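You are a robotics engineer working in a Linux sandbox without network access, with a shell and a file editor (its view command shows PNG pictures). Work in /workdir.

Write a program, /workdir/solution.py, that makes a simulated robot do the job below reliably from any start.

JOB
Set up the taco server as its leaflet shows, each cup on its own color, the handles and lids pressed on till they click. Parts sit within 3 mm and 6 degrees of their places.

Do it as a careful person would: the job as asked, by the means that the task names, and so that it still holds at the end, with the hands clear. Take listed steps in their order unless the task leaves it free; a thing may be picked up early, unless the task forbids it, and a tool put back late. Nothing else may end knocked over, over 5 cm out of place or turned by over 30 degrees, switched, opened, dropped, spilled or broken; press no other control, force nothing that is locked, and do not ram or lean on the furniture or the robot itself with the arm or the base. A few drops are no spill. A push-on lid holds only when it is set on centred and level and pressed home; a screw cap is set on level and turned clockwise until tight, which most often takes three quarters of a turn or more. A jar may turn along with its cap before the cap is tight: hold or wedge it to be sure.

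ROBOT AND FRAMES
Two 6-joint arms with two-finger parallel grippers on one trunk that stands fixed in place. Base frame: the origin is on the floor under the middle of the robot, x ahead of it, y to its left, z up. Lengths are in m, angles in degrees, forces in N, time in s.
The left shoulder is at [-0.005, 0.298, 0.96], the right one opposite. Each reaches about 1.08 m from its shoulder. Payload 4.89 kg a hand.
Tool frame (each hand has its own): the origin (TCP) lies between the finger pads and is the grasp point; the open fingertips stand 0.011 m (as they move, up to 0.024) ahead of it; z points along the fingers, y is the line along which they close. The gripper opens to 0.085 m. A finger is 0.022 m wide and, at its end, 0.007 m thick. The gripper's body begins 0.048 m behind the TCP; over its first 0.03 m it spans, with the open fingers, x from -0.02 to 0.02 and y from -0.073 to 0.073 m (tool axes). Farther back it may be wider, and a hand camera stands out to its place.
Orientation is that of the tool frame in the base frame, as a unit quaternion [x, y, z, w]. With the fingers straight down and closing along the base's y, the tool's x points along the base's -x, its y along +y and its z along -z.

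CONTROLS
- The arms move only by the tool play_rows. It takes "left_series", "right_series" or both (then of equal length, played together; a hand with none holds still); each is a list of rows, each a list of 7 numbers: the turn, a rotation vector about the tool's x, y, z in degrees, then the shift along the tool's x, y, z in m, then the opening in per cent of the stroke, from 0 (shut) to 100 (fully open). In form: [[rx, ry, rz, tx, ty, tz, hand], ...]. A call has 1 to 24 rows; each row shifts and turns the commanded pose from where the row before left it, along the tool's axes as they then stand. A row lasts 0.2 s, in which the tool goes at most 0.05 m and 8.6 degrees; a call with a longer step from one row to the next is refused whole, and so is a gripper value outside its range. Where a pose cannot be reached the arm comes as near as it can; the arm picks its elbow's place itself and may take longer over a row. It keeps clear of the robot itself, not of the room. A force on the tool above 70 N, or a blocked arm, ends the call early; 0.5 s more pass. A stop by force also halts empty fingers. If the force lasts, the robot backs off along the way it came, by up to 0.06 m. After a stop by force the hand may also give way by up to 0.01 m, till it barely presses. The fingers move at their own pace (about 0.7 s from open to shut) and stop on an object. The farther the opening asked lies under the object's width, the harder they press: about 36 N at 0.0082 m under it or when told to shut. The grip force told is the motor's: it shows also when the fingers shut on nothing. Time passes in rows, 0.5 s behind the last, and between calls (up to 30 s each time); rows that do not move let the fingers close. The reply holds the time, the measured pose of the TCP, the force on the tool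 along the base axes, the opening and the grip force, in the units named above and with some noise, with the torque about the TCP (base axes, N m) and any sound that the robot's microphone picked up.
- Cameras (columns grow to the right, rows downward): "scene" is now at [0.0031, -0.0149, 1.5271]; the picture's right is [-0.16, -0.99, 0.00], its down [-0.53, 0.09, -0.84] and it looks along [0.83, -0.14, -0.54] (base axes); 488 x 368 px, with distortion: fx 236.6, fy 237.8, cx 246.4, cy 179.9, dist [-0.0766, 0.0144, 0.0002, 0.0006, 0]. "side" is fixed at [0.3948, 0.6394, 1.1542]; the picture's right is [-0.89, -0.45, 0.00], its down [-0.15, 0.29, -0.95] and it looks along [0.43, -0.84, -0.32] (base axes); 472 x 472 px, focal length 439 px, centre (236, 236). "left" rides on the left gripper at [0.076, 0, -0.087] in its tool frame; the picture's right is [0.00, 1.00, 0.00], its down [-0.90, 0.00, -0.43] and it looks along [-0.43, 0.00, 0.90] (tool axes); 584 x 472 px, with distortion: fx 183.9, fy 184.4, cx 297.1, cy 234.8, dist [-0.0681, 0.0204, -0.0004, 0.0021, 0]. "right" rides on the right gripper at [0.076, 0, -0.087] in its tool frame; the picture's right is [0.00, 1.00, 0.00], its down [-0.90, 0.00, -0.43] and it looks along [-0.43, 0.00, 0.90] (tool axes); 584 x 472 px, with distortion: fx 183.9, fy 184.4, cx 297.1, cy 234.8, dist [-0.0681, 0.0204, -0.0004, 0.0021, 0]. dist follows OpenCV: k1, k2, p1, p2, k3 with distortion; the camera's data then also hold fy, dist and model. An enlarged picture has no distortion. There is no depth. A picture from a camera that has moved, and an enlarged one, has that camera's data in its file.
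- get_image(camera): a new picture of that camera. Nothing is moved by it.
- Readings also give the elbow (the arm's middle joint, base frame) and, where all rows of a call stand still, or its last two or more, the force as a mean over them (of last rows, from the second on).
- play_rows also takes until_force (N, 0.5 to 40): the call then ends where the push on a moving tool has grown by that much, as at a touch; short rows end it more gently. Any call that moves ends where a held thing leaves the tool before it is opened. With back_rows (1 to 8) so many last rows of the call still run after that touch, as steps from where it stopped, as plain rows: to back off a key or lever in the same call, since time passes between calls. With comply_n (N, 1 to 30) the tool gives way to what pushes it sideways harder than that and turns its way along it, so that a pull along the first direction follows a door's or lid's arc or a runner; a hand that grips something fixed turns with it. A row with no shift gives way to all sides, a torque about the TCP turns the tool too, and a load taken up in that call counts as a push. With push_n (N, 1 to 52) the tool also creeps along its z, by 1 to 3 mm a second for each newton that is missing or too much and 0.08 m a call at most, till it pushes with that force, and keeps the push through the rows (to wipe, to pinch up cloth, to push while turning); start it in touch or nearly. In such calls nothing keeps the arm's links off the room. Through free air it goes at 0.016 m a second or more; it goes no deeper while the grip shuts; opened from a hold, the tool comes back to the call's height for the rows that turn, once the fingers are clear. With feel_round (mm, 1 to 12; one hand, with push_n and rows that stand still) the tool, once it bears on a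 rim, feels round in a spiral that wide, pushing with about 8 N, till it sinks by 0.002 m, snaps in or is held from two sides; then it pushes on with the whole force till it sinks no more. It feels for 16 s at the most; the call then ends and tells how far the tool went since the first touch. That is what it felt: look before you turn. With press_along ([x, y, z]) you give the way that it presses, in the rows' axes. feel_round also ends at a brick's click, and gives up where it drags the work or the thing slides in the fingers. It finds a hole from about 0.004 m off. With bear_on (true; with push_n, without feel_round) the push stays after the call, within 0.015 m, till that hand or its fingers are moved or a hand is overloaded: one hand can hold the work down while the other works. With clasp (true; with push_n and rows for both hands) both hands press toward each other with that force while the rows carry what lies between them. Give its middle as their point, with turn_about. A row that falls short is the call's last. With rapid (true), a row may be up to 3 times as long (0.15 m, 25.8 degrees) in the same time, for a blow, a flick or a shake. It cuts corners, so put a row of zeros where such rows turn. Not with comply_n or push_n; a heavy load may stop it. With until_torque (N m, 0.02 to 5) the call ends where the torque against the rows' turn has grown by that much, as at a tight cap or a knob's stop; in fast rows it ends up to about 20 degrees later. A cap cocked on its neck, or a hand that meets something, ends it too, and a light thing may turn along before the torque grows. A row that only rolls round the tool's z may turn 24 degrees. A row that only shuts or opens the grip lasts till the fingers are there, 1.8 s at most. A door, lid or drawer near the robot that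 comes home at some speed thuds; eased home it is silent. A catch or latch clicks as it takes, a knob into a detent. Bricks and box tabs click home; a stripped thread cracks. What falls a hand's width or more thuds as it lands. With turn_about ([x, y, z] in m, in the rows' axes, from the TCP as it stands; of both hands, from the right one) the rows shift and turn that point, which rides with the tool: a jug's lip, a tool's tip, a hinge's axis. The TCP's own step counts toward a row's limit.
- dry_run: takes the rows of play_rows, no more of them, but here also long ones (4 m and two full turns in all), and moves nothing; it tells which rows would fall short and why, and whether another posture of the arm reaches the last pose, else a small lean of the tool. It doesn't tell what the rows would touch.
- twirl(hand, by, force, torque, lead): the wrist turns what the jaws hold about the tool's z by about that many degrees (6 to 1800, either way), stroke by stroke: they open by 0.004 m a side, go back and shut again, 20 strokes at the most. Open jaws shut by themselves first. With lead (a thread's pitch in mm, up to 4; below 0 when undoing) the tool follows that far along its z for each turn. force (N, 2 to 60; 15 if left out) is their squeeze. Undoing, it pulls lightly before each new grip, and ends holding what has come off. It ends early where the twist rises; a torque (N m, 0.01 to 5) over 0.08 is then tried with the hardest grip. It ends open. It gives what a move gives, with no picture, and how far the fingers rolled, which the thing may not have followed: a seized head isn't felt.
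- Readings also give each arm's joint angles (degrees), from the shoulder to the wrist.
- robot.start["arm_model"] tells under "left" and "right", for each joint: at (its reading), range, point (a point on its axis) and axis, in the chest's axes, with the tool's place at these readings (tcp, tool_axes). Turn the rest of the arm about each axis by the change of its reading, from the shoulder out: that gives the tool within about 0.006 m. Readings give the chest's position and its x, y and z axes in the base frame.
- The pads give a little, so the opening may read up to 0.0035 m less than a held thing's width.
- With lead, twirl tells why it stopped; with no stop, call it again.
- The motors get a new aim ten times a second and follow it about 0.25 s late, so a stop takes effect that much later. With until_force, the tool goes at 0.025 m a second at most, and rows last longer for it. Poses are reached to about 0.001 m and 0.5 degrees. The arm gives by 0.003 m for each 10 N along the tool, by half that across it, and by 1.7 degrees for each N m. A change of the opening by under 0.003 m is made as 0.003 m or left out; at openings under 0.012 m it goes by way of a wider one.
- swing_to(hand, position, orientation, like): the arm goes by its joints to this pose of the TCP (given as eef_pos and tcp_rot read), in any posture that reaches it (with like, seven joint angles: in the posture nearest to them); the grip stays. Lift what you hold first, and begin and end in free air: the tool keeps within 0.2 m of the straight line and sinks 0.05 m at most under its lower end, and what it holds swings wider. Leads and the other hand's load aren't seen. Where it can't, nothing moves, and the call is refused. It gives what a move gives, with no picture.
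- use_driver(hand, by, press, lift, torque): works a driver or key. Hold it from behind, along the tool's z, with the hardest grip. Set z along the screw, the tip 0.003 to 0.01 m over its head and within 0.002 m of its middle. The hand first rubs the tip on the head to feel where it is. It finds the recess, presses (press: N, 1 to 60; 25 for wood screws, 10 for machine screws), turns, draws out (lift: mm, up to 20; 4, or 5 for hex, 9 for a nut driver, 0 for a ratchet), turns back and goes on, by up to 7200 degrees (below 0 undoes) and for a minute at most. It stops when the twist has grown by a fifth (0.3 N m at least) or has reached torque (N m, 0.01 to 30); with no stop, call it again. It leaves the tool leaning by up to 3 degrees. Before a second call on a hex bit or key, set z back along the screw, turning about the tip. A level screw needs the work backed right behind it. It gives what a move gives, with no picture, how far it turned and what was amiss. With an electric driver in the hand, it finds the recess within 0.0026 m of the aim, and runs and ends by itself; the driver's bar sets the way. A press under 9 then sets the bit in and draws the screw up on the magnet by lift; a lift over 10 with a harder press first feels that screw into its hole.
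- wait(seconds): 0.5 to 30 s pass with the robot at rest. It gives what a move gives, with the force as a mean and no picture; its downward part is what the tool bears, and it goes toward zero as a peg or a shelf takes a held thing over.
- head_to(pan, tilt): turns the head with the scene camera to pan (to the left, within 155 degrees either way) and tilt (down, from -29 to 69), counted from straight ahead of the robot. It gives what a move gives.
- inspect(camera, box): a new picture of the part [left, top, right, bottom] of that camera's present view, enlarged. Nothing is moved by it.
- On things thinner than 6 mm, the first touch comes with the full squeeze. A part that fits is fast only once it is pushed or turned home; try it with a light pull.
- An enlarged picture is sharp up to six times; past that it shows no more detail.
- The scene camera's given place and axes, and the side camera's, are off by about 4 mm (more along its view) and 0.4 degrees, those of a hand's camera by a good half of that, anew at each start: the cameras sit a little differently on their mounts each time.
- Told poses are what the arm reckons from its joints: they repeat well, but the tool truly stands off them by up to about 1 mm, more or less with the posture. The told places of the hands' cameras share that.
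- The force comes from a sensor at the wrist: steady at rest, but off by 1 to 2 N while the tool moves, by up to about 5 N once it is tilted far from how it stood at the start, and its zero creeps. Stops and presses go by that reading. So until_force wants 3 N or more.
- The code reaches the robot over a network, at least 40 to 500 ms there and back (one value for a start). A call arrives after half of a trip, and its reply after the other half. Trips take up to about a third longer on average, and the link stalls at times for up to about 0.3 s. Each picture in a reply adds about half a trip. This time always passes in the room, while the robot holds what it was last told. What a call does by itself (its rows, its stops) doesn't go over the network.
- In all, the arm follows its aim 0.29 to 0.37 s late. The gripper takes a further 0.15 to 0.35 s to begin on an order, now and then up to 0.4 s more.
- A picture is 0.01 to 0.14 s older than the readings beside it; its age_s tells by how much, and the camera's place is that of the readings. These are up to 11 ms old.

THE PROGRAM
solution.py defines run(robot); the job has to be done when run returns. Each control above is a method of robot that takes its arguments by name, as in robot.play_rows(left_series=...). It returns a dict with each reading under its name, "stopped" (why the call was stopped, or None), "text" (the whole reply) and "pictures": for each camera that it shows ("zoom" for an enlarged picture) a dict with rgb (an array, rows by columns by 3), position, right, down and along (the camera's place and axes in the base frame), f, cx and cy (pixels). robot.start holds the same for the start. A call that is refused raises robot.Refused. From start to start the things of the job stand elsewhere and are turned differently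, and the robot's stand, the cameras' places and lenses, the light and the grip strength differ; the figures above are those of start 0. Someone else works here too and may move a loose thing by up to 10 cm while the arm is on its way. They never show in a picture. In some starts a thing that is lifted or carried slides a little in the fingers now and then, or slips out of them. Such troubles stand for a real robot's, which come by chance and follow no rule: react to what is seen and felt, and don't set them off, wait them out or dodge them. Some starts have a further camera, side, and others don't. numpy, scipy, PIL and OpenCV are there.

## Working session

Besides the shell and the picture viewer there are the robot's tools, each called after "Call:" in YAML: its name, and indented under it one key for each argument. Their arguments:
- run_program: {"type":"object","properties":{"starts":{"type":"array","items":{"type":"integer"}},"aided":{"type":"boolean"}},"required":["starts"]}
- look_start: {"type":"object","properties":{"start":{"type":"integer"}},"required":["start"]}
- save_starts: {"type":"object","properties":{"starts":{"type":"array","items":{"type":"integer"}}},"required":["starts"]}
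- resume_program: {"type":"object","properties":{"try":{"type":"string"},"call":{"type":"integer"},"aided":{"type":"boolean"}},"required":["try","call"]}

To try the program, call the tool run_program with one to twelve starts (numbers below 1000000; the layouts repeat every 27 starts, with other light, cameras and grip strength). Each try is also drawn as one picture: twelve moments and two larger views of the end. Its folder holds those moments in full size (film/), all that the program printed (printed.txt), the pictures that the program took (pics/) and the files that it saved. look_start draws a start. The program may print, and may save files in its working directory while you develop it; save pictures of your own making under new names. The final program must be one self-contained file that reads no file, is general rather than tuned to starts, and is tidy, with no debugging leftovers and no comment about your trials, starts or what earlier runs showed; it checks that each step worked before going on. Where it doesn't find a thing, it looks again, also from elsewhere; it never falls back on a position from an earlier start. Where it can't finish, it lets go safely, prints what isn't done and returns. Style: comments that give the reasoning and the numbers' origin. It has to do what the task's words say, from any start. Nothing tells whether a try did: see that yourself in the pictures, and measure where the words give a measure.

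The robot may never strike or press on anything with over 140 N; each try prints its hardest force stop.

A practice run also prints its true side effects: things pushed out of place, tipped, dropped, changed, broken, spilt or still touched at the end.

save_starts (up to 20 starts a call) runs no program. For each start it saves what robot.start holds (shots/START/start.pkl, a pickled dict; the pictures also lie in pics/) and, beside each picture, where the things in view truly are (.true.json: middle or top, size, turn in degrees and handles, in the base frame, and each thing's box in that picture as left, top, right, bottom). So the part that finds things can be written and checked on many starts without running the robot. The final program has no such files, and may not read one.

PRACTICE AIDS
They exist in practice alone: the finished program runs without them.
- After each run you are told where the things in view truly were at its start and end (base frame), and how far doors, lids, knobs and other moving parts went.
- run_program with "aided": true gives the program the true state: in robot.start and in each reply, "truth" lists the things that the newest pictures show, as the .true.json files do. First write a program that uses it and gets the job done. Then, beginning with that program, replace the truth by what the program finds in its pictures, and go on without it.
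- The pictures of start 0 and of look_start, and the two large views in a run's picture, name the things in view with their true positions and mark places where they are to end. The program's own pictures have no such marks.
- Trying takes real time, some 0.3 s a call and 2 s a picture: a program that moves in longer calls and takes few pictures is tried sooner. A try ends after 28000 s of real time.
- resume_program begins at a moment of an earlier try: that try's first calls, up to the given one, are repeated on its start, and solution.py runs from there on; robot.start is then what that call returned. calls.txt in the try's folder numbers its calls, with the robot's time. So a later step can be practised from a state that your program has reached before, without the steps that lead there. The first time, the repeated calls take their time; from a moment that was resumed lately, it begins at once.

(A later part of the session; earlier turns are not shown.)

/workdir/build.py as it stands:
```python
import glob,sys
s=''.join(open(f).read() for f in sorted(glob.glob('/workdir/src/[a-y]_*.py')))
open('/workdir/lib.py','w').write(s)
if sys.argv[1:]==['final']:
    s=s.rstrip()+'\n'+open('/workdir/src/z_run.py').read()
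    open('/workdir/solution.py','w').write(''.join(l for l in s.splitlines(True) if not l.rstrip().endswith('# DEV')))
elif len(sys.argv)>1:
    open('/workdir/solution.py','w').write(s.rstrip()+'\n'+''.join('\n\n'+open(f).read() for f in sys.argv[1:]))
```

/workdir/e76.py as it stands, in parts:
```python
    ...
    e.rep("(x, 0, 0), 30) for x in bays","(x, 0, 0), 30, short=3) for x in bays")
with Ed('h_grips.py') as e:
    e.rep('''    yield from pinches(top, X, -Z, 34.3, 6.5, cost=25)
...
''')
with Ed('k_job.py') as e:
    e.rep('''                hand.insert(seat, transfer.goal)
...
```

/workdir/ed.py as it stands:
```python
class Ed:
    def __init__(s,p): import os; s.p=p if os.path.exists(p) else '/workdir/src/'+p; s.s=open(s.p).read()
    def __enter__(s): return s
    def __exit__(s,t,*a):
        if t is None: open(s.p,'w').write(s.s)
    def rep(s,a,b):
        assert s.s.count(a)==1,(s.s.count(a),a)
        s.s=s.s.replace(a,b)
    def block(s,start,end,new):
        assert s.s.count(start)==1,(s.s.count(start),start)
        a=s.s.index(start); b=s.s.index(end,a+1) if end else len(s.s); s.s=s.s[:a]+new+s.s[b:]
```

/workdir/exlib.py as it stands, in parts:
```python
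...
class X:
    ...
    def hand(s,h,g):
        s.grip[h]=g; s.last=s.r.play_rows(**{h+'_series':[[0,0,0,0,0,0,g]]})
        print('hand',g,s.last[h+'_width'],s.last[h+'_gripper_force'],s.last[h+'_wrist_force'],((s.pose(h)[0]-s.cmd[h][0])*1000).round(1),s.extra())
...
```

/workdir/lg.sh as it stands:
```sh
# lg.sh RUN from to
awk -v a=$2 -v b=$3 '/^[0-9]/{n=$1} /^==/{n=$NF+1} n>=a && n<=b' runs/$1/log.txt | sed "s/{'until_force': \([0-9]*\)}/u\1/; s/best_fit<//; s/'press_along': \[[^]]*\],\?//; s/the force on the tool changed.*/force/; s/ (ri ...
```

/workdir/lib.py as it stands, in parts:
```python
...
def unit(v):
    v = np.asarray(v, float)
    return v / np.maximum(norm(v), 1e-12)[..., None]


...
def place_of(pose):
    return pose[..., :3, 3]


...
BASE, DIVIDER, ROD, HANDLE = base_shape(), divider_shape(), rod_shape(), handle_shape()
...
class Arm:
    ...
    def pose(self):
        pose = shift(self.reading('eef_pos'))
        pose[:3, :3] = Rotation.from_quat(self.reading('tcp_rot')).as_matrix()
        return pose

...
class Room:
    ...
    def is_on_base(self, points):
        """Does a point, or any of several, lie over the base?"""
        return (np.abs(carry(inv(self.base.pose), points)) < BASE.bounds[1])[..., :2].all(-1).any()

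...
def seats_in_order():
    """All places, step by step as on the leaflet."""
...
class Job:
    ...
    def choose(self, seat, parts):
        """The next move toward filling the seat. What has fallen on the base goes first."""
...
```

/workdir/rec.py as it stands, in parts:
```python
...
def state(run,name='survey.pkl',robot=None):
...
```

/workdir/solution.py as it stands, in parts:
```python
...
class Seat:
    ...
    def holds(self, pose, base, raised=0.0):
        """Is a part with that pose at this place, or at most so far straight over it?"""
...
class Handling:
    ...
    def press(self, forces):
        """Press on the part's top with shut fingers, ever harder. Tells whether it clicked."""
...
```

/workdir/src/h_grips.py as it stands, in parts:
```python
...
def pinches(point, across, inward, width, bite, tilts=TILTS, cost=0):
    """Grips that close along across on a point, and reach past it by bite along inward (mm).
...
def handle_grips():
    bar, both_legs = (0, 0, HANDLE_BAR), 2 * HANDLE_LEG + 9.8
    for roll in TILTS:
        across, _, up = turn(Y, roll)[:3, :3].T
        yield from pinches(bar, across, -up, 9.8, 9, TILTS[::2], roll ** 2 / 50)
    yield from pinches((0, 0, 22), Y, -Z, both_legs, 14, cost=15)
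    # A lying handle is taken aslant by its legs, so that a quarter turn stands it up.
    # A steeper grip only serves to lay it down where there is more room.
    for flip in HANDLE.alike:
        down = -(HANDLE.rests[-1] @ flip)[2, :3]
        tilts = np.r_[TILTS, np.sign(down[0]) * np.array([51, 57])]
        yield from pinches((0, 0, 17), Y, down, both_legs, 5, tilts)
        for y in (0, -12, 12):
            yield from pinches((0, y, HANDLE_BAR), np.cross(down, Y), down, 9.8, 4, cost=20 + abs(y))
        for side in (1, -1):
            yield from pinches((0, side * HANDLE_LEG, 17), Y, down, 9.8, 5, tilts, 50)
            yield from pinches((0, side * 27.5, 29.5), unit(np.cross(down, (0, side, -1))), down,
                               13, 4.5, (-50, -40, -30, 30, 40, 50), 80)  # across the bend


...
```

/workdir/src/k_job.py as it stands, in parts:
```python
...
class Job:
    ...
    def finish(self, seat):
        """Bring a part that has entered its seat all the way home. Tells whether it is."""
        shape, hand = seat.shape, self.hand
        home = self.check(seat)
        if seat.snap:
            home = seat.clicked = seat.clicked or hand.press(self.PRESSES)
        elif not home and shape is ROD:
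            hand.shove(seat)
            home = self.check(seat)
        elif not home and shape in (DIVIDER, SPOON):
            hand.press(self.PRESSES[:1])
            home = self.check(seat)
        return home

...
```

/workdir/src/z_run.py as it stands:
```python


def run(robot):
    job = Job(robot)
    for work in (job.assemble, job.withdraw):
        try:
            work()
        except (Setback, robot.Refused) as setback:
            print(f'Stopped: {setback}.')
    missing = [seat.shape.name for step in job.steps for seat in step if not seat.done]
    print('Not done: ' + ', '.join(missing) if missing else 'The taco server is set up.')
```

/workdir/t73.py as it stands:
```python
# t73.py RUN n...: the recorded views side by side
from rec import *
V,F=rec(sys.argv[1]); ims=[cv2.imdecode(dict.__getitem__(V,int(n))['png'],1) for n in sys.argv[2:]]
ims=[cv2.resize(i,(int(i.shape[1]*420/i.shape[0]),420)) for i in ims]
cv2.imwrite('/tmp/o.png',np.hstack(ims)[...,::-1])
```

```bash
cd /workdir && grep '^>> handle' runs/038_start61/log.txt; bash lg.sh 038_start61 175 189 130; bash lg.sh 038_start61 204 218 130 | grep -v "fit base\|divider\|rod"; grep -n "views_on_base" runs/038_start139/log.txt | grep -v align | awk '{s=$0; gsub(/[][]/," ",s); n=split(s,a," "); if (a[n-5]^2+a[n-4]^2>4) print substr($0,1,120)}'
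```

```text
>> handle tilt 0 at [ 0.96  -0.367  0.771] seat(r w10 t8>7 c3) 0s
>> handle tilt 94 at [ 1.061 -0.11   0.746] table(r w10 t38>37 c128) 6s
>> handle tilt 94 at [ 0.919 -0.62   0.746] seat(r w10 t51>43 c138) 0s
>> handle tilt 94 at [ 0.919 -0.62   0.746] seat(r w13 t50>61 c190) 0s
>> handle tilt 94 at [ 0.914 -0.62   0.746] seat(r w13 t50>61 c214) 0s
>> handle tilt 94 at [ 0.909 -0.618  0.746] seat(r w13 t50>61 c243) 0s
>> handle tilt 94 at [ 0.904 -0.618  0.746] seat(r w13 t50>61 c272) 0s
>> handle tilt 94 at [ 0.9   -0.616  0.746] table(r w74 t0>0 c2) 8s
>> handle tilt 94 at [ 0.641 -0.561  0.746] seat(r w74 t51>43 c82) 0s
175 r 1 25.6 [.8984, -.5993, .7654] F [.8, -.4, 2.9] w .0216 .0 
176 r 7 25.6 [.868, -.5998, .804] F [1.6, -.3, 1.7] w .0216 .1 
>> handle tilt 94 at [ .919 -.62 .746] seat(r w10 t51>43 c138) 0s
 misfit handle [-0. -0. -0.] .0
177 r 22 3.2 [.8872, -.5671, .7949] F [2.8, .7, .7] w .0255 .1 
 fit handle look .76 [57] [ .1 .3 -0. 0. 0. -0. ]
 fit handle look .77 [57] [ .1 .3 -.1 .2 .1 .1]
!! Trying again: the handle needs another grip.
179 r 20 3.2 [.814, -.3305, .9404] F [.3, .6, .8] w .0255 .0 
 fit base views_on_base .70 [301] [ 0. 0. .2 -0. -0. .1]
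 fit base views_on_base .70 [301] [ 0. 0. .2 -0. -0. .1]
 fit base align<views_on_base .72 [362] [ .1 .1 .1 -0. -0. 0. ]
 fit divider is_home .78 [78, 99] [ .1 0. -0. 0. -.1 .1]
 fit divider is_home .78 [78, 98] [ .3 .1 0. .1 -.5 .1]
 misfit divider [-.1 .1 -.1] .6
 fit divider is_home .80 [78, 98] [ .1 -0. 0. -0. -0. 0. ]
 fit divider is_home .80 [78, 98] [ .1 -0. .1 -0. -.2 0. ]
 misfit divider [ .2 -0. -.1] .3
 fit divider is_home .75 [87, 99] [ 0. .1 .1 .1 -0. 0. ]
 fit divider is_home .76 [87, 99] [ .1 .2 .2 .2 -.1 .1]
 misfit divider [-.1 .4 .1] .1
 fit divider is_home .75 [88, 98] [ 0. -0. .1 0. 0. 0. ]
 fit divider is_home .75 [88, 99] [-0. 0. .1 .1 .1 0. ]
 misfit divider [ .1 -0. -.2] .3
 fit tie rod is_home .59 [56, 52] [-0. .2 -.2 -0. 0. -0. ]
 fit tie rod is_home .56 [56, 52] [ 0. .7 -.8 -0. -0. -.1]
 misfit tie rod [-.3 .2 -.7] .1
== handle 181
>> handle tilt 94 at [ .919 -.62 .746] seat(r w13 t50>61 c190) 0s
 misfit handle [ 0. -0. 0.] .0
182 r 24 34.0 [.9115, -.5697, .8322] F [2.6, .0, 2.2] w .0288 .0 
183 r 3 34.0 [.9113, -.5696, .7961] F [2.5, -.5, 1.8] w .0288 .0 
 fit handle look .76 [53] [-0. -.1 .2 -.1 0. 0. ]
 fit handle look .77 [53] [-.1 -.1 .2 -.2 .3 -.1]
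185 r 4 29.3 [.9112, -.5696, .7963] F [3.2, -.5, 1.9] w .0249 .0 
186 r 4 29.3 u10 [.9383, -.597, .7645] F [2.7, .4, 2.3] w .0249 .1 
187 r 1 3.5 [.9387, -.5963, .7724] F [1.6, 1.8, 15.9] w .0 27.9 
188 r 1 29.3 [.9386, -.5962, .7729] F [3.4, .1, 2.4] w .0249 .0 
189 r 7 29.3 [.9108, -.569, .8045] F [2.9, -.5, 1.6] w .0249 .0 
!! Trying again: the jaws missed the handle.
205 r 18 29.3 [.9065, -.6219, .8894] F [.9, -.3, 1.1] w .0249 .0 
 fit handle free_fit<close_look .70 [66, 68, 63, 57] [ .2 .1 -0. .2 .1 -.1]
 fit handle free_fit<close_look .69 [66, 68, 63, 57] [ 0. .1 0. .1 -0. 0. ]
208 r 13 29.3 [.814, -.3308, .9405] F [-.2, .3, .5] w .0249 .1 
== handle 210
 misfit handle [142.9 152.9 -27. ] 94.6
>> handle tilt 94 at [ .914 -.62 .746] seat(r w13 t50>61 c214) 0s
 misfit handle [-0. 0. -0.] .0
211 r 24 34.0 [.9131, -.5688, .8325] F [3.1, .1, 2.4] w .0288 .1 
212 r 3 34.0 [.9128, -.5689, .7959] F [2.8, .1, 2.2] w .0288 .1 
 fit handle look .77 [52] [-0. -.2 -.4 -.1 -0. -0. ]
 fit handle look .77 [52] [-0. -.3 -.4 -.3 .1 -.4]
214 r 4 29.3 [.9128, -.5689, .796] F [2.9, -.1, 2.1] w .0249 .1 
215 r 4 29.3 u10 [.9364, -.5996, .7644] F [3.0, -.2, 2.7] w .0249 .0 
216 r 1 3.5 [.9373, -.5991, .7724] F [4.8, .0, 13.5] w .0 27.6 
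217 r 1 29.3 [.9372, -.5991, .7719] F [2.8, -.2, 1.9] w .0249 .1 
218 r 7 29.3 [.9135, -.5693, .8029] F [3.6, -1.1, 2.0] w .0249 .0 
!! Trying again: the jaws missed the handle.
319:   fit base best_fit<views_on_base 0.73 [211] [ 0.2 -3.8  0.  -0.  -0.   1.2]
353:   fit base best_fit<views_on_base 0.72 [241] [ 0.5 -3.1 -0.  -0.  -0.   1.5]
689:   fit base best_fit<views_on_base 0.26 [80] [ 5.1  0.9 -0.  -0.  -0.  -0.2]
1010:   fit base best_fit<views_on_base 0.60 [93] [-0.1 -2.6 -0.1  0.   0.   0.3]
```

```bash
cd /workdir && for f in runs/0[23]*/log.txt; do grep '^>>\|^!!\|^==' $f | awk -v f=$f '/^>>/{if(p)print p,"-> next"; p=$0; next} p&&/^!!/{print p,"->",substr($0,18,40); p=""} p&&/^==/{print p,"-> ok"; p=""}'; done | grep "handle tilt [5-9][0-9]\|handle tilt 1[0-9][0-9]" | sed 's/ at \[.*\] / /; s/ c[0-9]*) [0-9]*s//; s/tilt [0-9]* //; s/>[0-9]* / /2' | sort | uniq -c; bash lg.sh 038_start139 126 143 110 | grep -v "fit"
```

```text
      2 >> handle edge(l w10 t30 -> next
      1 >> handle edge(r w74 t0 -> next
      3 >> handle seat(r w10 t37 -> ok
      1 >> handle seat(r w10 t51 -> the handle is not where it was.
      1 >> handle seat(r w10 t51 -> the handle needs another grip.
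      2 >> handle seat(r w10 t72 -> ok
      1 >> handle seat(r w10 t72 -> the handle is not in its place.
      5 >> handle seat(r w13 t50 -> the jaws missed the handle.
      1 >> handle seat(r w74 t37 -> ok
      1 >> handle seat(r w74 t37 -> the handle did not come along.
      1 >> handle seat(r w74 t50 -> ok
      8 >> handle seat(r w74 t51 -> ok
      1 >> handle seat(r w74 t51 -> stopped in row 18 (right hand): the held
      1 >> handle seat(r w74 t51 -> the handle is not in its place.
      1 >> handle seat(r w74 t57 -> ok
      2 >> handle table(r w10 t0 -> next
      3 >> handle table(r w10 t15 -> next
      1 >> handle table(r w10 t15 -> the handle did not come along.
      2 >> handle table(r w10 t38 -> next
      1 >> handle table(r w10 t7 -> next
      3 >> handle table(r w74 t0 -> next
      1 >> handle table(r w74 t0 -> the handle did not come along.
      1 >> handle table(r w74 t14 -> next
      2 >> handle table(r w74 t7 -> next
      1 >> handle table(r w74 t8 -> next
126 r 1 .0 [.887, -.338, .7882] F [-1.1, -2.0, .8] w .0059 41.8 
127 r 5 .0 [.8872, -.3379, .8129] F [-1.0, -1.0, .0] w .0059 41.3 
128 r 9 .0 [.8115, -.4185, .8088] F [-1.6, -1.4, .8] w .0059 41.9 
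131 r 2 .0 [.8121, -.411, .8078] F [-.9, -1.5, .1] w .0059 42.3 
132 r 24 .0 {'until_force': 3.5} [.8053, -.3392, .808] F [-1.2, -1.5, .0] w .0059 42.8 
133 r 14 .0 {'until_force': 3.5} [.8017, -.3003, .8085] F [-1.2, -2.4, .7] w .0059 41.8 
 to go -1.9
134 r 1 21.1 [.8017, -.3003, .8085] F [-1.1, -2.2, 1.2] w .018 .0 
135 r 7 21.1 [.8037, -.2688, .8492] F [-.5, -1.2, .6] w .018 .0 
138 r 24 .0 [.8042, -.3497, .8495] F [.0, 1.5, .6] w .0 34.9 
139 r 7 .0 [.8045, -.3569, .8046] F [-.4, .8, .6] w .0 35.3 
140 r 18 .0 {'until_force': 3.5} [.8003, -.3081, .8042] F [.2, -1.7, -.1] w .0 34.3 stopped in row 18: force
141 r 2 .0 [.8005, -.313, .8041] F [-.6, .8, .6] w .0 35.2 
142 r 4 .0 [.8004, -.3129, .8541] F [.2, .5, .5] w .0 35.1 
```

```bash
cd /workdir && sed -n '306,362p' runs/038_start139/log.txt | grep -v "align" | sed "s/{'until_force': \([0-9]*\)}/u\1/; s/best_fit<//; s/'press_along': \[[^]]*\],\?//; s/the force on the tool changed.*/force/; s/ (right hand)//; s/  */ /g; s/0\.\([0-9]\)/.\1/g" | cut -c1-120
```

```text
91 r 14 .0 [.7315, -.1992, .8301] F [.1, .5, .3] w .0059 41.9 
 fit base views_on_base .67 [98] [-.3 -.2 .2 0. -0. -0. ]
 fit base views_on_base .66 [99] [-.3 -.2 .2 0. -0. -0. ]
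 fit divider sight .66 [20, 61] [ .1 .1 .1 0. -0. -0. ]
 fit divider sight .66 [20, 61] [ .1 .8 1.1 1. -0. -0. ]
94 r 2 .0 [.7309, -.1982, .8233] F [.0, .8, -.4] w .0059 42.5 
95 r 7 .0 u6 [.7309, -.1981, .8163] F [-.7, .5, .5] w .0059 42.5 stopped in row 6: force
96 r 5 .0 {'push_n': 14, 'feel_round': 3} [.7251, -.1997, .8078] F [-2.6, 2.6, 8.5] w .0059 42.1 [-.35, -.04, 7.33]
 to go -1.2
97 r 1 21.1 [.725, -.1997, .8077] F [-.3, .3, .6] w .018 .1 
98 r 6 21.1 [.7243, -.2001, .8532] F [-.9, .7, .2] w .018 .2 
 fit base views_on_base .40 [207] [ .3 -1.3 -.1 -0. 0. .1]
 fit base views_on_base .73 [211] [ .2 -3.8 0. -0. -0. 1.2]
 fit divider is_home .27 [42, 52] [ .2 -.3 -.1 0. -.1 -.2]
 fit divider is_home .80 [76, 70] [-.5 3.3 1.9 -.4 -.3 -2.3]
 misfit divider [-.3 -2. .8] .6
== divider 100
>> divider tilt 0 at [ .735 -.032 .77 ] seat(r w6 t0>0 c0) 0s
101 r 11 21.1 [.8099, -.0979, .8477] F [1.0, 1.5, -.4] w .018 .1 
 fit divider look .56 [108] [-.1 -.1 -.2 -0. 0. 0. ]
 fit divider look .55 [108] [-.2 -.1 -.2 -0. 0. 0. ]
 fit divider look .51 [108] [ .1 .1 -.2 0. -0. 0. ]
 fit divider look .51 [108] [ .1 .1 -.2 0. -0. 0. ]
>> divider tilt 0 at [ .735 -.032 .77 ] seat(r w6 t0>0 c0) 0s
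 misfit divider [ 0. -0. 0.] .0
103 r 10 25.8 [.7346, -.0328, .8539] F [.1, .5, .3] w .022 .0 
 fit divider look .97 [42] [ 0. -.2 -0. 0. 0. -.1]
 fit divider look .98 [42] [ .1 -.3 -0. 0. 0. -.1]
105 r 4 21.1 [.7346, -.0329, .8529] F [-.6, .9, .4] w .018 .0 
106 r 4 21.1 u10 [.734, -.0326, .8031] F [-.3, .1, .8] w .018 .1 
107 r 1 .0 [.734, -.0326, .8031] F [-.3, .1, .7] w .0059 42.6 
108 r 5 .0 [.7341, -.0324, .8276] F [-.6, .9, -.1] w .0059 42.4 
109 r 10 .0 [.7217, -.1553, .8312] F [-.2, .1, .1] w .0059 42.6 
 fit base views_on_base .53 [64] [ 0. -.1 -0. -0. -0. 0. ]
 fit base views_on_base .53 [64] [ 0. -.1 -0. -0. -0. 0. ]
 fit divider sight .69 [20, 61] [-.1 0. .1 -0. -0. -0. ]
 fit divider sight .69 [20, 60] [-.1 .1 .6 -0. -0. -0. ]
112 r 2 .0 [.7218, -.1552, .824] F [-.4, .3, .3] w .0059 42.8 
113 r 7 .0 u6 [.7217, -.1546, .8156] F [.2, .5, .3] w .0059 42.5 stopped in row 6: force
114 r 5 .0 {'push_n': 14, 'feel_round': 3} [.7154, -.1548, .8076] F [4.3, -5.5, 6.5] w .0064 43.0 [.09, -.04, 7.26]
 to go -1.5
115 r 1 21.1 [.7153, -.155, .8075] F [-.4, .3, .5] w .018 .0 
116 r 6 21.1 [.7133, -.1514, .8541] F [-.3, .5, -.1] w .018 .0 
 fit base views_on_base .33 [252] [ .4 -.4 -.2 -0. 0. .2]
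 fit base views_on_base .72 [241] [ .5 -3.1 -0. -0. -0. 1.5]
 fit divider is_home .40 [42, 49] [ .3 -0. 0. .1 0. -.9]
 fit divider is_home .82 [44, 56] [ .3 5.6 .7 -.5 .3 -1.8]
 misfit divider [ .1 -.4 -.8] .7
119 r 10 21.1 [.7776, -.2693, .9418] F [-.3, .6, .6] w .018 .1 
 fit base views_on_base .73 [331] [-.1 .3 -.1 -0. -0. .1]
 fit base views_on_base .73 [331] [-.1 .3 -.1 -0. -0. .1]
 fit divider is_home .75 [84, 106] [ 0. .2 0. .1 -.2 -.1]
```

```bash
cd /workdir && cat > e77.py <<'EOF'
from ed import Ed
with Ed('h_grips.py') as e:
    e.rep('''            yield from pinches((0, side * 27.5, 29.5), unit(np.cross(down, (0, side, -1))), down,
                               13, 4.5, (-50, -40, -30, 30, 40, 50), 80)  # across the bend
''','')
EOF
python3 e77.py; python3 build.py; cat > t75.py <<'EOF'
# lying handles as found in recorded runs: chain of moves
from rec import *
import re,os
seen=set()
for f in sorted(glob.glob('runs/0[23]*/log.txt'))[::-1]:
    run=f[5:-8]; lay=int(run.split('start')[1])%27
    ns=sorted(int(re.findall(r"job(\d+)",g)[0]) for g in glob.glob(f"runs/{run}/job[0-9]*.pkl"))
    ns=[n for n in ns if 30<n<60]
    if lay in seen or not ns or lay%2!=int(sys.argv[1]): continue
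    seen.add(lay); job=state(run,f'job{ns[0]}.pkl'); room=job.room; job.steps=seats_in_order()
    for st in job.steps[:2]:
        for seat in st:
            p=[p for p in room.parts if p.shape is seat.shape and not p.seated][0]; p.pose=room.base.pose@seat.pose; p.seated=True; seat.part=p
    out=[]
    for seat in job.steps[2]:
        for k in range(4):
            try: part,tr=job.choose(seat,[p for p in room.parts if p.shape is HANDLE and not p.seated])
            except Lost: out.append('NONE'); break
            out.append('%s%s w%.0f c%.0f'%('S' if room.is_on_base(place_of(tr.goal)) else 'T',tr.arm.side[0],tr.grip.width*1e3,tr.cost)); part.pose=tr.goal
            if out[-1][0]=='S': part.seated=True; seat.part=part; break
    print(lay,out,flush=True)
EOF
export OMP_NUM_THREADS=1; (python3 t75.py 0 >o1.txt 2>&1 & python3 t75.py 1 >o2.txt 2>&1; wait); cat o1.txt o2.txt | tr -d "'" | cut -c1-200
```

```text
8 [Sr w10 c6, Sr w10 c4]
6 [Sr w10 c4, Sr w10 c2]
4 [Sr w10 c4, Sr w10 c2]
2 [Sr w10 c2, Tr w74 c3, Sr w74 c82]
18 [Sr w10 c4, Tr w10 c25, Sr w74 c80]
0 [Sr w10 c49, Tl w10 c120, Sr w10 c43]
14 [Sr w10 c9, Sr w10 c4]
16 [Sr w10 c4, Tr w74 c12, Sr w10 c43]
9 [Sr w10 c4, Tr w10 c51, Sr w74 c80]
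7 [Sr w10 c3, Tr w10 c118, Sr w10 c43]
3 [Sr w10 c8, Sr w10 c4]
17 [Sr w74 c66, Tr w10 c58, Sr w74 c80]
1 [Sr w10 c12, Sr w10 c4]
11 [Sr w10 c4, Tr w10 c61, Sr w74 c80]
5 [Sr w10 c4, Sr w10 c2]
13 [Sr w10 c9, Sr w10 c9]
19 [Sr w10 c4, Sr w10 c2]
15 [Sr w10 c4, Tr w10 c61, Sr w74 c90]
```

```bash
cd /workdir && python3 build.py dev_log.py dev_job.py
```

```text
(no output)
```

Call:
run_program:
  starts: [64,66,68,69,70,83]
  aided: true

```text
start 64: the program ran to its end; ended at 951 s after 537 calls; force stops 0; side effects: none; picture: runs/039_start64/film.png
truly, at the start (base frame, m): taco server base middle [0.741, -0.339, 0.75], turned -94.0 degrees; rack divider middle [0.7, 0.038, 0.77], turned -84.0 degrees; rack divider middle [0.703, 0.002, 0.77], turned -84.0 degrees; rack divider middle [0.707, -0.034, 0.77], turned -84.0 degrees; rack divider middle [0.711, -0.07, 0.77], turned -84.0 degrees; taco shell middle [0.896, -0.003, 0.775], turned -76.0 degrees; taco shell middle [0.91, -0.055, 0.775], turned -76.0 degrees; taco shell middle [0.923, -0.108, 0.775], turned -76.0 degrees; tie rod middle [0.911, -0.333, 0.766], turned 175.0 degrees; guacamole cup middle [0.635, -0.581, 0.759], turned 63.0 degrees; dip spoon middle [0.947, -0.396, 0.79], turned -95.0 degrees; salsa cup middle [0.744, -0.571, 0.759], turned -35.0 degrees; dip spoon middle [0.944, -0.431, 0.79], turned -95.0 degrees; sour cream cup middle [0.715, -0.746, 0.759], turned -90.0 degrees; dip spoon middle [0.941, -0.466, 0.79], turned -95.0 degrees; carrying handle middle [0.961, -0.222, 0.771], turned -5.0 degrees
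truly, at the end (base frame, m): taco server base middle [0.741, -0.34, 0.75], turned -94.0 degrees; rack divider middle [0.739, -0.359, 0.776], turned -94.0 degrees; rack divider middle [0.742, -0.316, 0.776], turned -94.0 degrees; rack divider middle [0.745, -0.272, 0.776], turned -94.0 degrees; rack divider middle [0.748, -0.228, 0.776], turned -94.0 degrees; taco shell middle [0.747, -0.249, 0.787], turned -94.0 degrees; taco shell middle [0.74, -0.337, 0.787], turned -94.0 degrees; taco shell middle [0.744, -0.292, 0.787], turned -94.0 degrees; tie rod middle [0.812, -0.302, 0.785], turned -4.0 degrees; guacamole cup middle [0.8, -0.42, 0.77], turned 46.0 degrees; dip spoon middle [0.669, -0.455, 0.791], turned -93.0 degrees; salsa cup middle [0.736, -0.415, 0.77], turned -27.0 degrees; dip spoon middle [0.733, -0.46, 0.791], turned -93.0 degrees; sour cream cup middle [0.672, -0.412, 0.77], turned -53.0 degrees; dip spoon middle [0.796, -0.464, 0.791], turned -94.0 degrees; carrying handle middle [0.75, -0.192, 0.774], turned -94.0 degrees
54 held thing left tool. | 157 held thing left tool. | 537 ALL DONE |

start 66: the program ran to its end; ended at 1316 s after 612 calls; force stops 0; side effects: none; picture: runs/039_start66/film.png
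truly, at the start (base frame, m): taco server base middle [0.729, -0.378, 0.75], turned -88.0 degrees; rack divider middle [0.702, -0.035, 0.77], turned -82.0 degrees; rack divider middle [0.707, -0.07, 0.77], turned -82.0 degrees; rack divider middle [0.713, -0.106, 0.77], turned -82.0 degrees; rack divider middle [0.718, -0.141, 0.77], turned -82.0 degrees; taco shell middle [0.896, -0.034, 0.775], turned -91.0 degrees; taco shell middle [0.895, -0.088, 0.775], turned -91.0 degrees; taco shell middle [0.893, -0.142, 0.775], turned -91.0 degrees; tie rod middle [0.923, -0.397, 0.766], turned 175.0 degrees; guacamole cup middle [0.793, -0.638, 0.759], turned 26.0 degrees; dip spoon middle [0.957, -0.461, 0.79], turned -95.0 degrees; salsa cup middle [0.905, -0.616, 0.759], turned -39.0 degrees; dip spoon middle [0.954, -0.496, 0.79], turned -95.0 degrees; sour cream cup middle [0.808, -0.79, 0.759], turned -69.0 degrees; dip spoon middle [0.951, -0.531, 0.79], turned -95.0 degrees; carrying handle middle [0.973, -0.287, 0.771], turned -5.0 degrees
truly, at the end (base frame, m): taco server base middle [0.726, -0.373, 0.75], turned -87.0 degrees; rack divider middle [0.724, -0.349, 0.776], turned -87.0 degrees; rack divider middle [0.721, -0.305, 0.776], turned -87.0 degrees; rack divider middle [0.727, -0.393, 0.776], turned -87.0 degrees; rack divider middle [0.719, -0.261, 0.776], turned -87.0 degrees; taco shell middle [0.72, -0.282, 0.787], turned -87.0 degrees; taco shell middle [0.725, -0.37, 0.787], turned -86.0 degrees; taco shell middle [0.723, -0.327, 0.787], turned -87.0 degrees; tie rod middle [0.792, -0.327, 0.785], turned -177.0 degrees; guacamole cup middle [0.795, -0.445, 0.77], turned 20.0 degrees; dip spoon middle [0.669, -0.497, 0.791], turned -87.0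 degrees; salsa cup middle [0.73, -0.449, 0.77], turned -36.0 degrees; dip spoon middle [0.797, -0.489, 0.791], turned -87.0 degrees; sour cream cup middle [0.666, -0.452, 0.77], turned -42.0 degrees; dip spoon middle [0.733, -0.493, 0.791], turned -87.0 degrees; carrying handle middle [0.717, -0.225, 0.774], turned -87.0 degrees
169 handle does not sit right. | 199 base is not where it was. | 612 ALL DONE |

start 68: the program ran to its end; ended at 962 s after 483 calls; force stops 0; side effects: none; picture: runs/039_start68/film.png
truly, at the start (base frame, m): taco server base middle [0.77, -0.323, 0.75], turned -88.0 degrees; rack divider middle [0.72, -0.006, 0.77], turned -90.0 degrees; rack divider middle [0.72, -0.042, 0.77], turned -90.0 degrees; rack divider middle [0.72, -0.078, 0.77], turned -90.0 degrees; rack divider middle [0.72, -0.114, 0.77], turned -90.0 degrees; taco shell middle [0.716, 0.063, 0.767], turned -89.0 degrees; taco shell middle [0.902, -0.063, 0.775], turned -86.0 degrees; taco shell middle [0.934, -0.114, 0.775], turned -83.0 degrees; tie rod middle [0.908, -0.34, 0.766], turned -180.0 degrees; guacamole cup middle [0.686, -0.543, 0.759], turned -140.0 degrees; dip spoon middle [0.948, -0.4, 0.79], turned -90.0 degrees; salsa cup middle [0.793, -0.73, 0.759], turned 127.0 degrees; dip spoon middle [0.948, -0.435, 0.79], turned -90.0 degrees; sour cream cup middle [0.666, -0.646, 0.759], turned 142.0 degrees; dip spoon middle [0.948, -0.47, 0.79], turned -90.0 degrees; carrying handle middle [0.993, -0.299, 0.765], turned 7.0 degrees
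truly, at the end (base frame, m): taco server base middle [0.769, -0.325, 0.75], turned -88.0 degrees; rack divider middle [0.769, -0.344, 0.776], turned -88.0 degrees; rack divider middle [0.768, -0.301, 0.776], turned -88.0 degrees; rack divider middle [0.767, -0.257, 0.776], turned -88.0 degrees; rack divider middle [0.766, -0.213, 0.776], turned -88.0 degrees; taco shell middle [0.767, -0.279, 0.787], turned -88.0 degrees; taco shell middle [0.769, -0.323, 0.787], turned -88.0 degrees; taco shell middle [0.766, -0.235, 0.787], turned -88.0 degrees; tie rod middle [0.837, -0.281, 0.785], turned -178.0 degrees; guacamole cup middle [0.835, -0.399, 0.77], turned -157.0 degrees; dip spoon middle [0.772, -0.445, 0.791], turned -88.0 degrees; salsa cup middle [0.77, -0.4, 0.77], turned 157.0 degrees; dip spoon middle [0.836, -0.444, 0.791], turned -89.0 degrees; sour cream cup middle [0.707, -0.403, 0.77], turned 168.0 degrees; dip spoon middle [0.708, -0.447, 0.791], turned -88.0 degrees; carrying handle middle [0.765, -0.177, 0.774], turned 91.0 degrees
419 shell is not where it was. | 483 ALL DONE |

start 69: the program ran to its end; ended at 1003 s after 453 calls; force stops 0; side effects: none; picture: runs/039_start69/film.png
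truly, at the start (base frame, m): taco server base middle [0.721, -0.341, 0.75], turned -86.0 degrees; rack divider middle [0.713, 0.035, 0.77], turned -86.0 degrees; rack divider middle [0.715, -0.001, 0.77], turned -86.0 degrees; rack divider middle [0.717, -0.037, 0.77], turned -86.0 degrees; rack divider middle [0.72, -0.073, 0.77], turned -86.0 degrees; taco shell middle [0.888, 0.012, 0.775], turned -92.0 degrees; taco shell middle [0.927, 0.073, 0.767], turned 87.0 degrees; taco shell middle [0.884, -0.095, 0.775], turned -92.0 degrees; tie rod middle [0.908, -0.34, 0.766], turned -180.0 degrees; guacamole cup middle [0.637, -0.572, 0.759], turned 115.0 degrees; dip spoon middle [0.948, -0.4, 0.79], turned -90.0 degrees; salsa cup middle [0.957, -0.549, 0.759], turned 61.0 degrees; dip spoon middle [0.948, -0.435, 0.79], turned -90.0 degrees; sour cream cup middle [0.748, -0.696, 0.759], turned 73.0 degrees; dip spoon middle [0.948, -0.47, 0.79], turned -90.0 degrees; carrying handle middle [0.948, -0.225, 0.771], turned 0.0 degrees
truly, at the end (base frame, m): taco server base middle [0.72, -0.341, 0.75], turned -86.0 degrees; rack divider middle [0.721, -0.361, 0.776], turned -86.0 degrees; rack divider middle [0.718, -0.317, 0.776], turned -86.0 degrees; rack divider middle [0.715, -0.273, 0.776], turned -86.0 degrees; rack divider middle [0.711, -0.23, 0.776], turned -86.0 degrees; taco shell middle [0.719, -0.338, 0.787], turned -86.0 degrees; taco shell middle [0.714, -0.25, 0.787], turned 94.0 degrees; taco shell middle [0.716, -0.295, 0.787], turned -86.0 degrees; tie rod middle [0.785, -0.294, 0.785], turned -176.0 degrees; guacamole cup middle [0.79, -0.412, 0.77], turned 111.0 degrees; dip spoon middle [0.665, -0.466, 0.791], turned -86.0 degrees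; salsa cup middle [0.726, -0.417, 0.77], turned 79.0 degrees; dip spoon middle [0.729, -0.461, 0.791], turned -86.0 degrees; sour cream cup middle [0.662, -0.422, 0.77], turned 27.0 degrees; dip spoon middle [0.792, -0.456, 0.791], turned -86.0 degrees; carrying handle middle [0.709, -0.194, 0.774], turned -86.0 degrees
453 ALL DONE |

start 70: the program ran to its end; ended at 1128 s after 536 calls; force stops 0; side effects: none; picture: runs/039_start70/film.png
truly, at the start (base frame, m): taco server base middle [0.721, -0.338, 0.75], turned -87.0 degrees; rack divider middle [0.693, -0.023, 0.77], turned -85.0 degrees; rack divider middle [0.696, -0.059, 0.77], turned -85.0 degrees; rack divider middle [0.699, -0.095, 0.77], turned -85.0 degrees; rack divider middle [0.702, -0.131, 0.77], turned -85.0 degrees; taco shell middle [0.879, 0.044, 0.775], turned -78.0 degrees; taco shell middle [0.89, -0.009, 0.775], turned -78.0 degrees; taco shell middle [0.689, 0.069, 0.767], turned -103.0 degrees; tie rod middle [0.908, -0.34, 0.766], turned -180.0 degrees; guacamole cup middle [0.943, -0.683, 0.759], turned -87.0 degrees; dip spoon middle [0.948, -0.4, 0.79], turned -90.0 degrees; salsa cup middle [0.846, -0.568, 0.759], turned -178.0 degrees; dip spoon middle [0.948, -0.435, 0.79], turned -90.0 degrees; sour cream cup middle [0.686, -0.564, 0.759], turned -10.0 degrees; dip spoon middle [0.948, -0.47, 0.79], turned -90.0 degrees; carrying handle middle [0.948, -0.225, 0.771], turned 0.0 degrees
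truly, at the end (base frame, m): taco server base middle [0.721, -0.338, 0.75], turned -87.0 degrees; rack divider middle [0.722, -0.358, 0.776], turned -87.0 degrees; rack divider middle [0.72, -0.314, 0.776], turned -87.0 degrees; rack divider middle [0.717, -0.27, 0.776], turned -87.0 degrees; rack divider middle [0.715, -0.226, 0.776], turned -87.0 degrees; taco shell middle [0.716, -0.248, 0.787], turned -87.0 degrees; taco shell middle [0.722, -0.336, 0.787], turned -87.0 degrees; taco shell middle [0.718, -0.292, 0.787], turned -87.0 degrees; tie rod middle [0.788, -0.292, 0.785], turned -177.0 degrees; guacamole cup middle [0.789, -0.41, 0.77], turned -92.0 degrees; dip spoon middle [0.663, -0.461, 0.791], turned -87.0 degrees; salsa cup middle [0.726, -0.414, 0.77], turned -172.0 degrees; dip spoon middle [0.727, -0.457, 0.791], turned -87.0 degrees; sour cream cup middle [0.662, -0.417, 0.77], turned 2.0 degrees; dip spoon middle [0.792, -0.454, 0.791], turned -87.0 degrees; carrying handle middle [0.713, -0.19, 0.774], turned -87.0 degrees
171 handle did not come along. | 473 shell is not where it was. | 536 ALL DONE |

start 83: the program ran to its end; ended at 1094 s after 494 calls; force stops 0; side effects: none; picture: runs/039_start83/film.png
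truly, at the start (base frame, m): taco server base middle [0.754, -0.328, 0.75], turned -89.0 degrees; rack divider middle [0.696, -0.011, 0.77], turned -86.0 degrees; rack divider middle [0.698, -0.047, 0.77], turned -86.0 degrees; rack divider middle [0.701, -0.083, 0.77], turned -86.0 degrees; rack divider middle [0.703, -0.119, 0.77], turned -86.0 degrees; taco shell middle [0.918, 0.013, 0.775], turned -124.0 degrees; taco shell middle [0.888, -0.032, 0.775], turned -124.0 degrees; taco shell middle [0.858, -0.077, 0.775], turned -124.0 degrees; tie rod middle [0.892, -0.338, 0.766], turned -179.0 degrees; guacamole cup middle [0.644, -0.705, 0.759], turned -72.0 degrees; dip spoon middle [0.933, -0.397, 0.79], turned -89.0 degrees; salsa cup middle [0.923, -0.534, 0.759], turned 98.0 degrees; dip spoon middle [0.933, -0.432, 0.79], turned -89.0 degrees; sour cream cup middle [0.757, -0.652, 0.759], turned 0.0 degrees; dip spoon middle [0.933, -0.467, 0.79], turned -89.0 degrees; carrying handle middle [0.978, -0.263, 0.747], turned -176.0 degrees
truly, at the end (base frame, m): taco server base middle [0.752, -0.329, 0.75], turned -89.0 degrees; rack divider middle [0.752, -0.349, 0.776], turned -89.0 degrees; rack divider middle [0.752, -0.305, 0.776], turned -89.0 degrees; rack divider middle [0.752, -0.261, 0.776], turned -89.0 degrees; rack divider middle [0.751, -0.217, 0.776], turned -89.0 degrees; taco shell middle [0.752, -0.238, 0.787], turned -89.0 degrees; taco shell middle [0.752, -0.327, 0.787], turned -89.0 degrees; taco shell middle [0.752, -0.283, 0.787], turned -90.0 degrees; tie rod middle [0.821, -0.286, 0.785], turned 1.0 degrees; guacamole cup middle [0.818, -0.403, 0.77], turned -68.0 degrees; dip spoon middle [0.69, -0.449, 0.791], turned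 -89.0 degrees; salsa cup middle [0.754, -0.405, 0.77], turned 119.0 degrees; dip spoon middle [0.754, -0.448, 0.791], turned -89.0 degrees; sour cream cup middle [0.69, -0.406, 0.77], turned 21.0 degrees; dip spoon middle [0.818, -0.448, 0.791], turned -89.0 degrees; carrying handle middle [0.754, -0.477, 0.774], turned 91.0 degrees
279 held thing left tool. | 494 ALL DONE |
```

```bash
cd /workdir && bash lg.sh 039_start66 150 169 125 | grep -v "fit base"; grep '^==\|^!!\|^>>' runs/039_start66/log.txt | sed -n '15,32p' | cut -c1-100;  bash lg.sh 039_start68 418 419 125;  bash lg.sh 039_start70 472 473 125; grep '^>> shell' runs/039_start{68,70}/log.txt | cut -c25-
```

```text
150 r 24 .0 [.7543, -.2072, .8495] F [-1.0, 3.7, .5] w .0099 32.8 
151 r 4 .0 [.7547, -.2073, .8095] F [-.9, 3.1, 1.4] w .0099 32.8 
 fit handle sight .30 [43] [ .3 -.1 .2 -0. .1 0. ]
 fit handle sight .85 [43] [ 2.3 .1 -1.2 -.5 .2 2.8]
154 r 2 .0 [.7555, -.2064, .8031] F [-.6, 3.0, .6] w .0099 32.4 
155 r 7 .0 u6 [.7554, -.2064, .7971] F [-.5, 3.2, 2.1] w .0099 33.1 stopped in row 5: force
156 r 5 .0 {'push_n': 14, 'feel_round': 3} [.758, -.2064, .7858] F [-.1, 3.7, 2.6] w .0096 33.0 stopped in row 5: it sank and
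 to go -.5
157 r 1 25.6 [.758, -.2063, .7858] F [-1.0, 4.2, 1.3] w .0216 .1 
158 r 7 25.6 [.7593, -.1623, .8089] F [-.6, 3.3, 1.3] w .0216 .0 
 fit handle is_home .22 [61] [ 0. .4 .1 -.1 0. .1]
 fit handle is_home .35 [61] [ 1.2 .4 1.3 .5 .8 -.1]
 misfit handle [3. 2.5 6.7] 7.7
162 r 20 .0 [.7284, -.2308, .8376] F [.0, .3, .2] w .0 26.7 
163 r 8 .0 u6 [.7285, -.2311, .8331] F [-.6, -.3, 1.4] w .0 26.4 stopped in row 4: force
164 r 8 .0 {'push_n': 15, } [.7286, -.2311, .8329] F [-3.1, -.9, 13.1] w .0 26.7 [-3.37, -.66, 13.64]
165 r 8 .0 {'push_n': 25, } [.7287, -.2312, .8327] F [-6.5, -1.0, 25.8] w .0 26.5 [-5.81, -.95, 23.85]
166 r 8 .0 {'push_n': 35, } [.7288, -.231, .8324] F [-8.5, -1.2, 36.1] w .0 26.6 [-8.11, -1.24, 34.01]
167 r 8 .0 {'push_n': 45, } [.7288, -.231, .8322] F [-1.9, -1.8, 46.4] w .0 26.6 [-1.3, -1.58, 43.92]
168 r 8 .0 {'push_n': 52, } [.7289, -.2311, .8321] F [-12.1, -1.9, 52.2] w .0 26.3 [-11.89, -1.8, 51.3]
169 r 5 .0 [.7282, -.2312, .8769] F [-.4, -.1, .5] w .0 26.5 
!! Trying again: the handle does not sit right.
== handle 143
>> handle tilt 94 at [ 0.916 -0.237  0.747] seat(r w10 t37>57 c118) 0s
!! Trying again: the handle does not sit right.
== handle 190
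>> handle tilt 8 at [ 0.727 -0.235  0.782] seat(r w10 t8>0 c1) 0s
!! Trying again: the base is not where it was.
== handle 253
>> handle tilt 0 at [ 0.974 -0.286  0.772] seat(r w10 t23>23 c18) 0s
== handle 298
>> handle tilt 123 at [ 0.704 -0.169  0.757] table(r w74 t2>30 c34) 8s
>> handle tilt 94 at [ 0.719 -0.7    0.748] seat(r w74 t57>37 c97) 0s
== white cup 355
>> white cup tilt 0 at [ 0.81  -0.79   0.761] seat(r w54 t22>22 c16) 1s
== red cup 370
>> red cup tilt 0 at [ 0.906 -0.615  0.761] seat(r w54 t0>0 c0) 1s
== green cup 385
>> green cup tilt 0 at [ 0.794 -0.637  0.76 ] seat(r w54 t0>0 c1) 1s
== lid 403
== shell 417
>> shell tilt 0 at [.717 .063 .767] seat(r w34 t0>0 c46) 0s
 misfit shell [-0. 0. 0.] .0
418 r 16 59.0 [.7171, .0633, .8607] F [1.4, -.2, -.1] w .0508 .0 
 fit shell look .03 [87] [ .2 .1 -0. 0. 0. 0. ]
 fit shell look .07 [87] [-3.1 .6 -0. -.3 -.8 -2.9]
!! Trying again: the shell is not where it was.
== shell 471
>> shell tilt 0 at [.689 .07 .767] seat(r w34 t0>0 c46) 0s
 misfit shell [-0. -0. -0.] .0
472 r 17 59.0 [.6881, .0702, .8622] F [-.2, .0, .6] w .0508 .1 
 fit shell look .03 [88] [-0. -0. 0. 0. -0. -0.]
 fit shell look .05 [87] [-2.3 -.1 0. -.1 -1.1 -0. ]
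!! Trying again: the shell is not where it was.
:>> shell tilt 0 at [ 0.934 -0.114  0.775] seat(r w34 t8>8 c12) 0s
:>> shell tilt 1 at [ 0.902 -0.063  0.775] seat(r w34 t8>8 c2) 0s
:>> shell tilt 0 at [0.717 0.063 0.767] seat(r w34 t0>0 c46) 0s
:>> shell tilt 0 at [0.658 0.07  0.767] seat(r w34 t7>7 c62) 0s
:>> shell tilt 0 at [0.878 0.045 0.775] seat(r w34 t15>15 c15) 0s
:>> shell tilt 1 at [ 0.89  -0.007  0.775] seat(r w34 t8>8 c4) 0s
:>> shell tilt 0 at [0.689 0.07  0.767] seat(r w34 t0>0 c46) 0s
:>> shell tilt 0 at [0.738 0.045 0.767] seat(r w34 t7>7 c63) 0s
```

```bash
cd /workdir && grep '^156' runs/039_start66/log.txt | sed 's/.*stopped/stopped/' | cut -c1-300; bash lg.sh 039_start66 191 206 135 | cut -c1-135; python3 t73.py 039_start66 159 197
```

```text
stopped in row 5 (right hand): it sank and bears again, or is held from two sides; the commanded pose is now the measured one [-0.34, 4.41, 9.53]
== handle 190
 misfit handle [5.3 3.4 8.3] 13.4
>> handle tilt 8 at [ .727 -.235 .782] seat(r w10 t8>0 c1) 0s
 misfit handle [-0. 0. 0.] .0
191 r 11 3.2 [.7372, -.2305, .8675] F [-.5, .2, .0] w .0259 .0 
 fit handle look .84 [48] [ .2 -0. 0. -0. -0. 0. ]
 fit handle look .85 [48] [ .4 -.2 0. -.1 -.5 .1]
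193 r 4 25.6 [.7372, -.2306, .8676] F [-.6, .3, -.2] w .0221 .2 
194 r 4 25.6 u10 [.7311, -.2334, .8182] F [.1, .4, .1] w .0221 .1 
195 r 1 .0 [.7311, -.2335, .8184] F [-.6, -.4, 1.4] w .0096 32.8 
196 r 5 .0 [.7318, -.2343, .8422] F [.3, -1.5, -8.5] w .0099 32.7 
197 r 8 .0 [.7228, -.2301, .8351] F [.0, .1, .2] w .0099 33.2 
 fit base views_on_base .23 [66] [ 1.2 .2 .1 -0. -0. .1]
 fit base views_on_base .37 [97] [-1.8 1.6 -0. -0. 0. .6]
!! Trying again: the base is not where it was.
200 r 4 .0 [.7228, -.23, .8351] F [.3, .2, .0] w .0099 33.1 
201 r 8 .0 [.7313, -.2338, .8431] F [1.1, .7, -1.4] w .0099 32.5 
202 r 10 .0 u6 [.7312, -.2336, .8301] F [-.8, .6, 1.0] w .0099 32.7 stopped in row 7: force
203 r 5 .0 {'push_n': 14, 'feel_round': 3} [.7263, -.2374, .822] F [-1.1, .3, .8] w .0096 33.3 stopped in row 5: it sank and bears agai
204 r 1 25.6 [.7263, -.2374, .822] F [-.5, .3, -.2] w .0211 .1 
205 r 6 25.6 [.7301, -.2349, .8714] F [.0, 1.1, -.1] w .0211 .1 
206 r 10 25.6 [.7543, -.3111, .9125] F [-.8, .0, .6] w .0211 .1 Traceback (most recent call last):
  File "/workdir/t73.py", line 3, in <module>
    V,F=rec(sys.argv[1]); ims=[cv2.imdecode(dict.__getitem__(V,int(n))['png'],1) for n in sys.argv[2:]]
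                                            ~~~~~~~~~~~~~~~~^^^^^^^^^^
KeyError: 197
```

View /tmp/o.png

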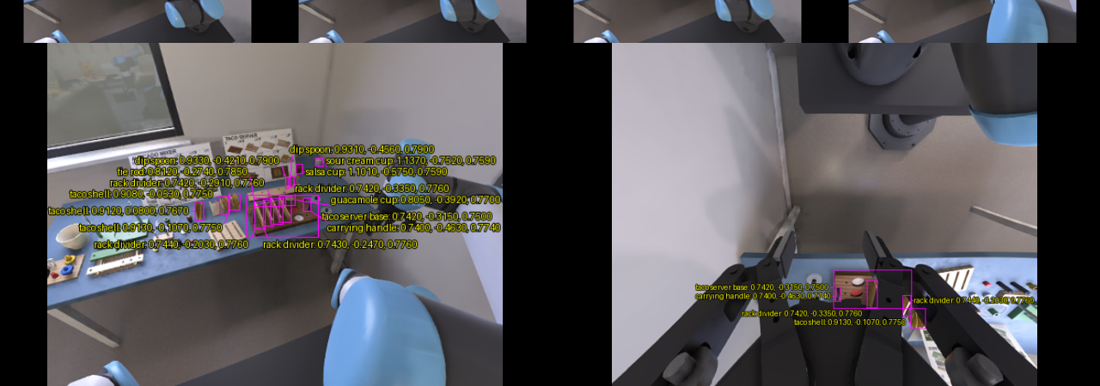

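```bash
cd /workdir && cat > t76.py <<'EOF'
import glob,re,numpy as np
R={'handle':[],'lid':[]}
for f in sorted(glob.glob('runs/0[23]*/log.txt')):
    last=None; cur=None
    for l in open(f):
        m=re.match(r'\s+misfit (handle|lid) \[(.*)\] (\S+)',l)
        if m: last=(m[1],[*map(float,m[2].split()),float(m[3])])
        if l.startswith(('==','!!')): cur=None
        if "'push_n': 15" in l and last: cur=[*last[1],0]; R[last[0]].append(cur); last=None
        m=re.search(r"'push_n': (\d+)",l)
        if m and cur and 'snap' in l: cur[-1]=int(m[1])
for k,v in R.items():
    v=np.array(v); bad=(np.hypot(v[:,0],v[:,1])>2.5)|(v[:,3]>5)|(v[:,4]==0)
    print(k,len(v),np.unique(v[:,4],return_counts=True),np.percentile(v[:,2],[0,50,100])); print(v[bad].tolist())
EOF
python3 t76.py
```

```text
handle 63 (array([ 0., 15., 25., 35.]), array([ 1,  5, 39, 18])) [-1.7  1.3  6.7]
[[3.0, 2.5, 6.7, 7.7, 0.0]]
lid 86 (array([15., 25.]), array([37, 49])) [0.9 1.5 1.8]
[]
```

```bash
cd /workdir && cat > e78.py <<'EOF'
from ed import Ed
with Ed('k_job.py') as e:
    e.rep('''            home = seat.clicked = seat.clicked or hand.press(self.PRESSES)
''','''            square = seat.holds(seat.part.pose, self.room.base, seat.snap)  # else a press would wedge it
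            home = seat.clicked = seat.clicked or (square and hand.press(self.PRESSES))
''')
EOF
python3 e78.py; python3 build.py final; wc solution.py; awk 'length>100' solution.py | wc -l;  awk 'length>108' solution.py | wc -l; python3 -m pyflakes solution.py; python3 -m pycodestyle --max-line-length=110 solution.py | head; python3 - <<'EOF'
import re,collections
s=open('/workdir/solution.py').read()
import tokenize,io
c=collections.Counter(t.string for t in tokenize.generate_tokens(io.StringIO(s).readline) if t.type==tokenize.NAME)
import ast
d=set()
for n in ast.walk(ast.parse(s)):
    if isinstance(n,(ast.FunctionDef,ast.ClassDef)): d.add(n.name)
    if isinstance(n,ast.arg): d.add(n.arg)
    if isinstance(n,ast.Name) and isinstance(n.ctx,ast.Store): d.add(n.id)
    if isinstance(n,ast.Attribute) and isinstance(n.ctx,ast.Store): d.add(n.attr)
print([k for k in d if c[k]==1])
for f in ast.walk(ast.parse(s)):
    if isinstance(f,ast.FunctionDef):
        st={n.id for n in ast.walk(f) if isinstance(n,ast.Name) and isinstance(n.ctx,ast.Store)}|{a.arg for a in f.args.args}
        ld={n.id for n in ast.walk(f) if isinstance(n,ast.Name) and isinstance(n.ctx,ast.Load)}
        if st-ld-{'_'}: print(f.name,st-ld-{'_'})
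EOF
```

```text
  2652  16484 131428 solution.py
66
5
['run']
python3.13: No module named pyflakes
python3.13: No module named pycodestyle
```

```bash
cd /workdir && sed -i "1s/.*/ODDS={'tie rod':.5,'':.3}; Job.PATIENCE=6; STEPS=7; CAP=1400/" dev_inject.py && python3 build.py dev_log.py dev_inject.py dev_job.py
```

```text
(no output)
```

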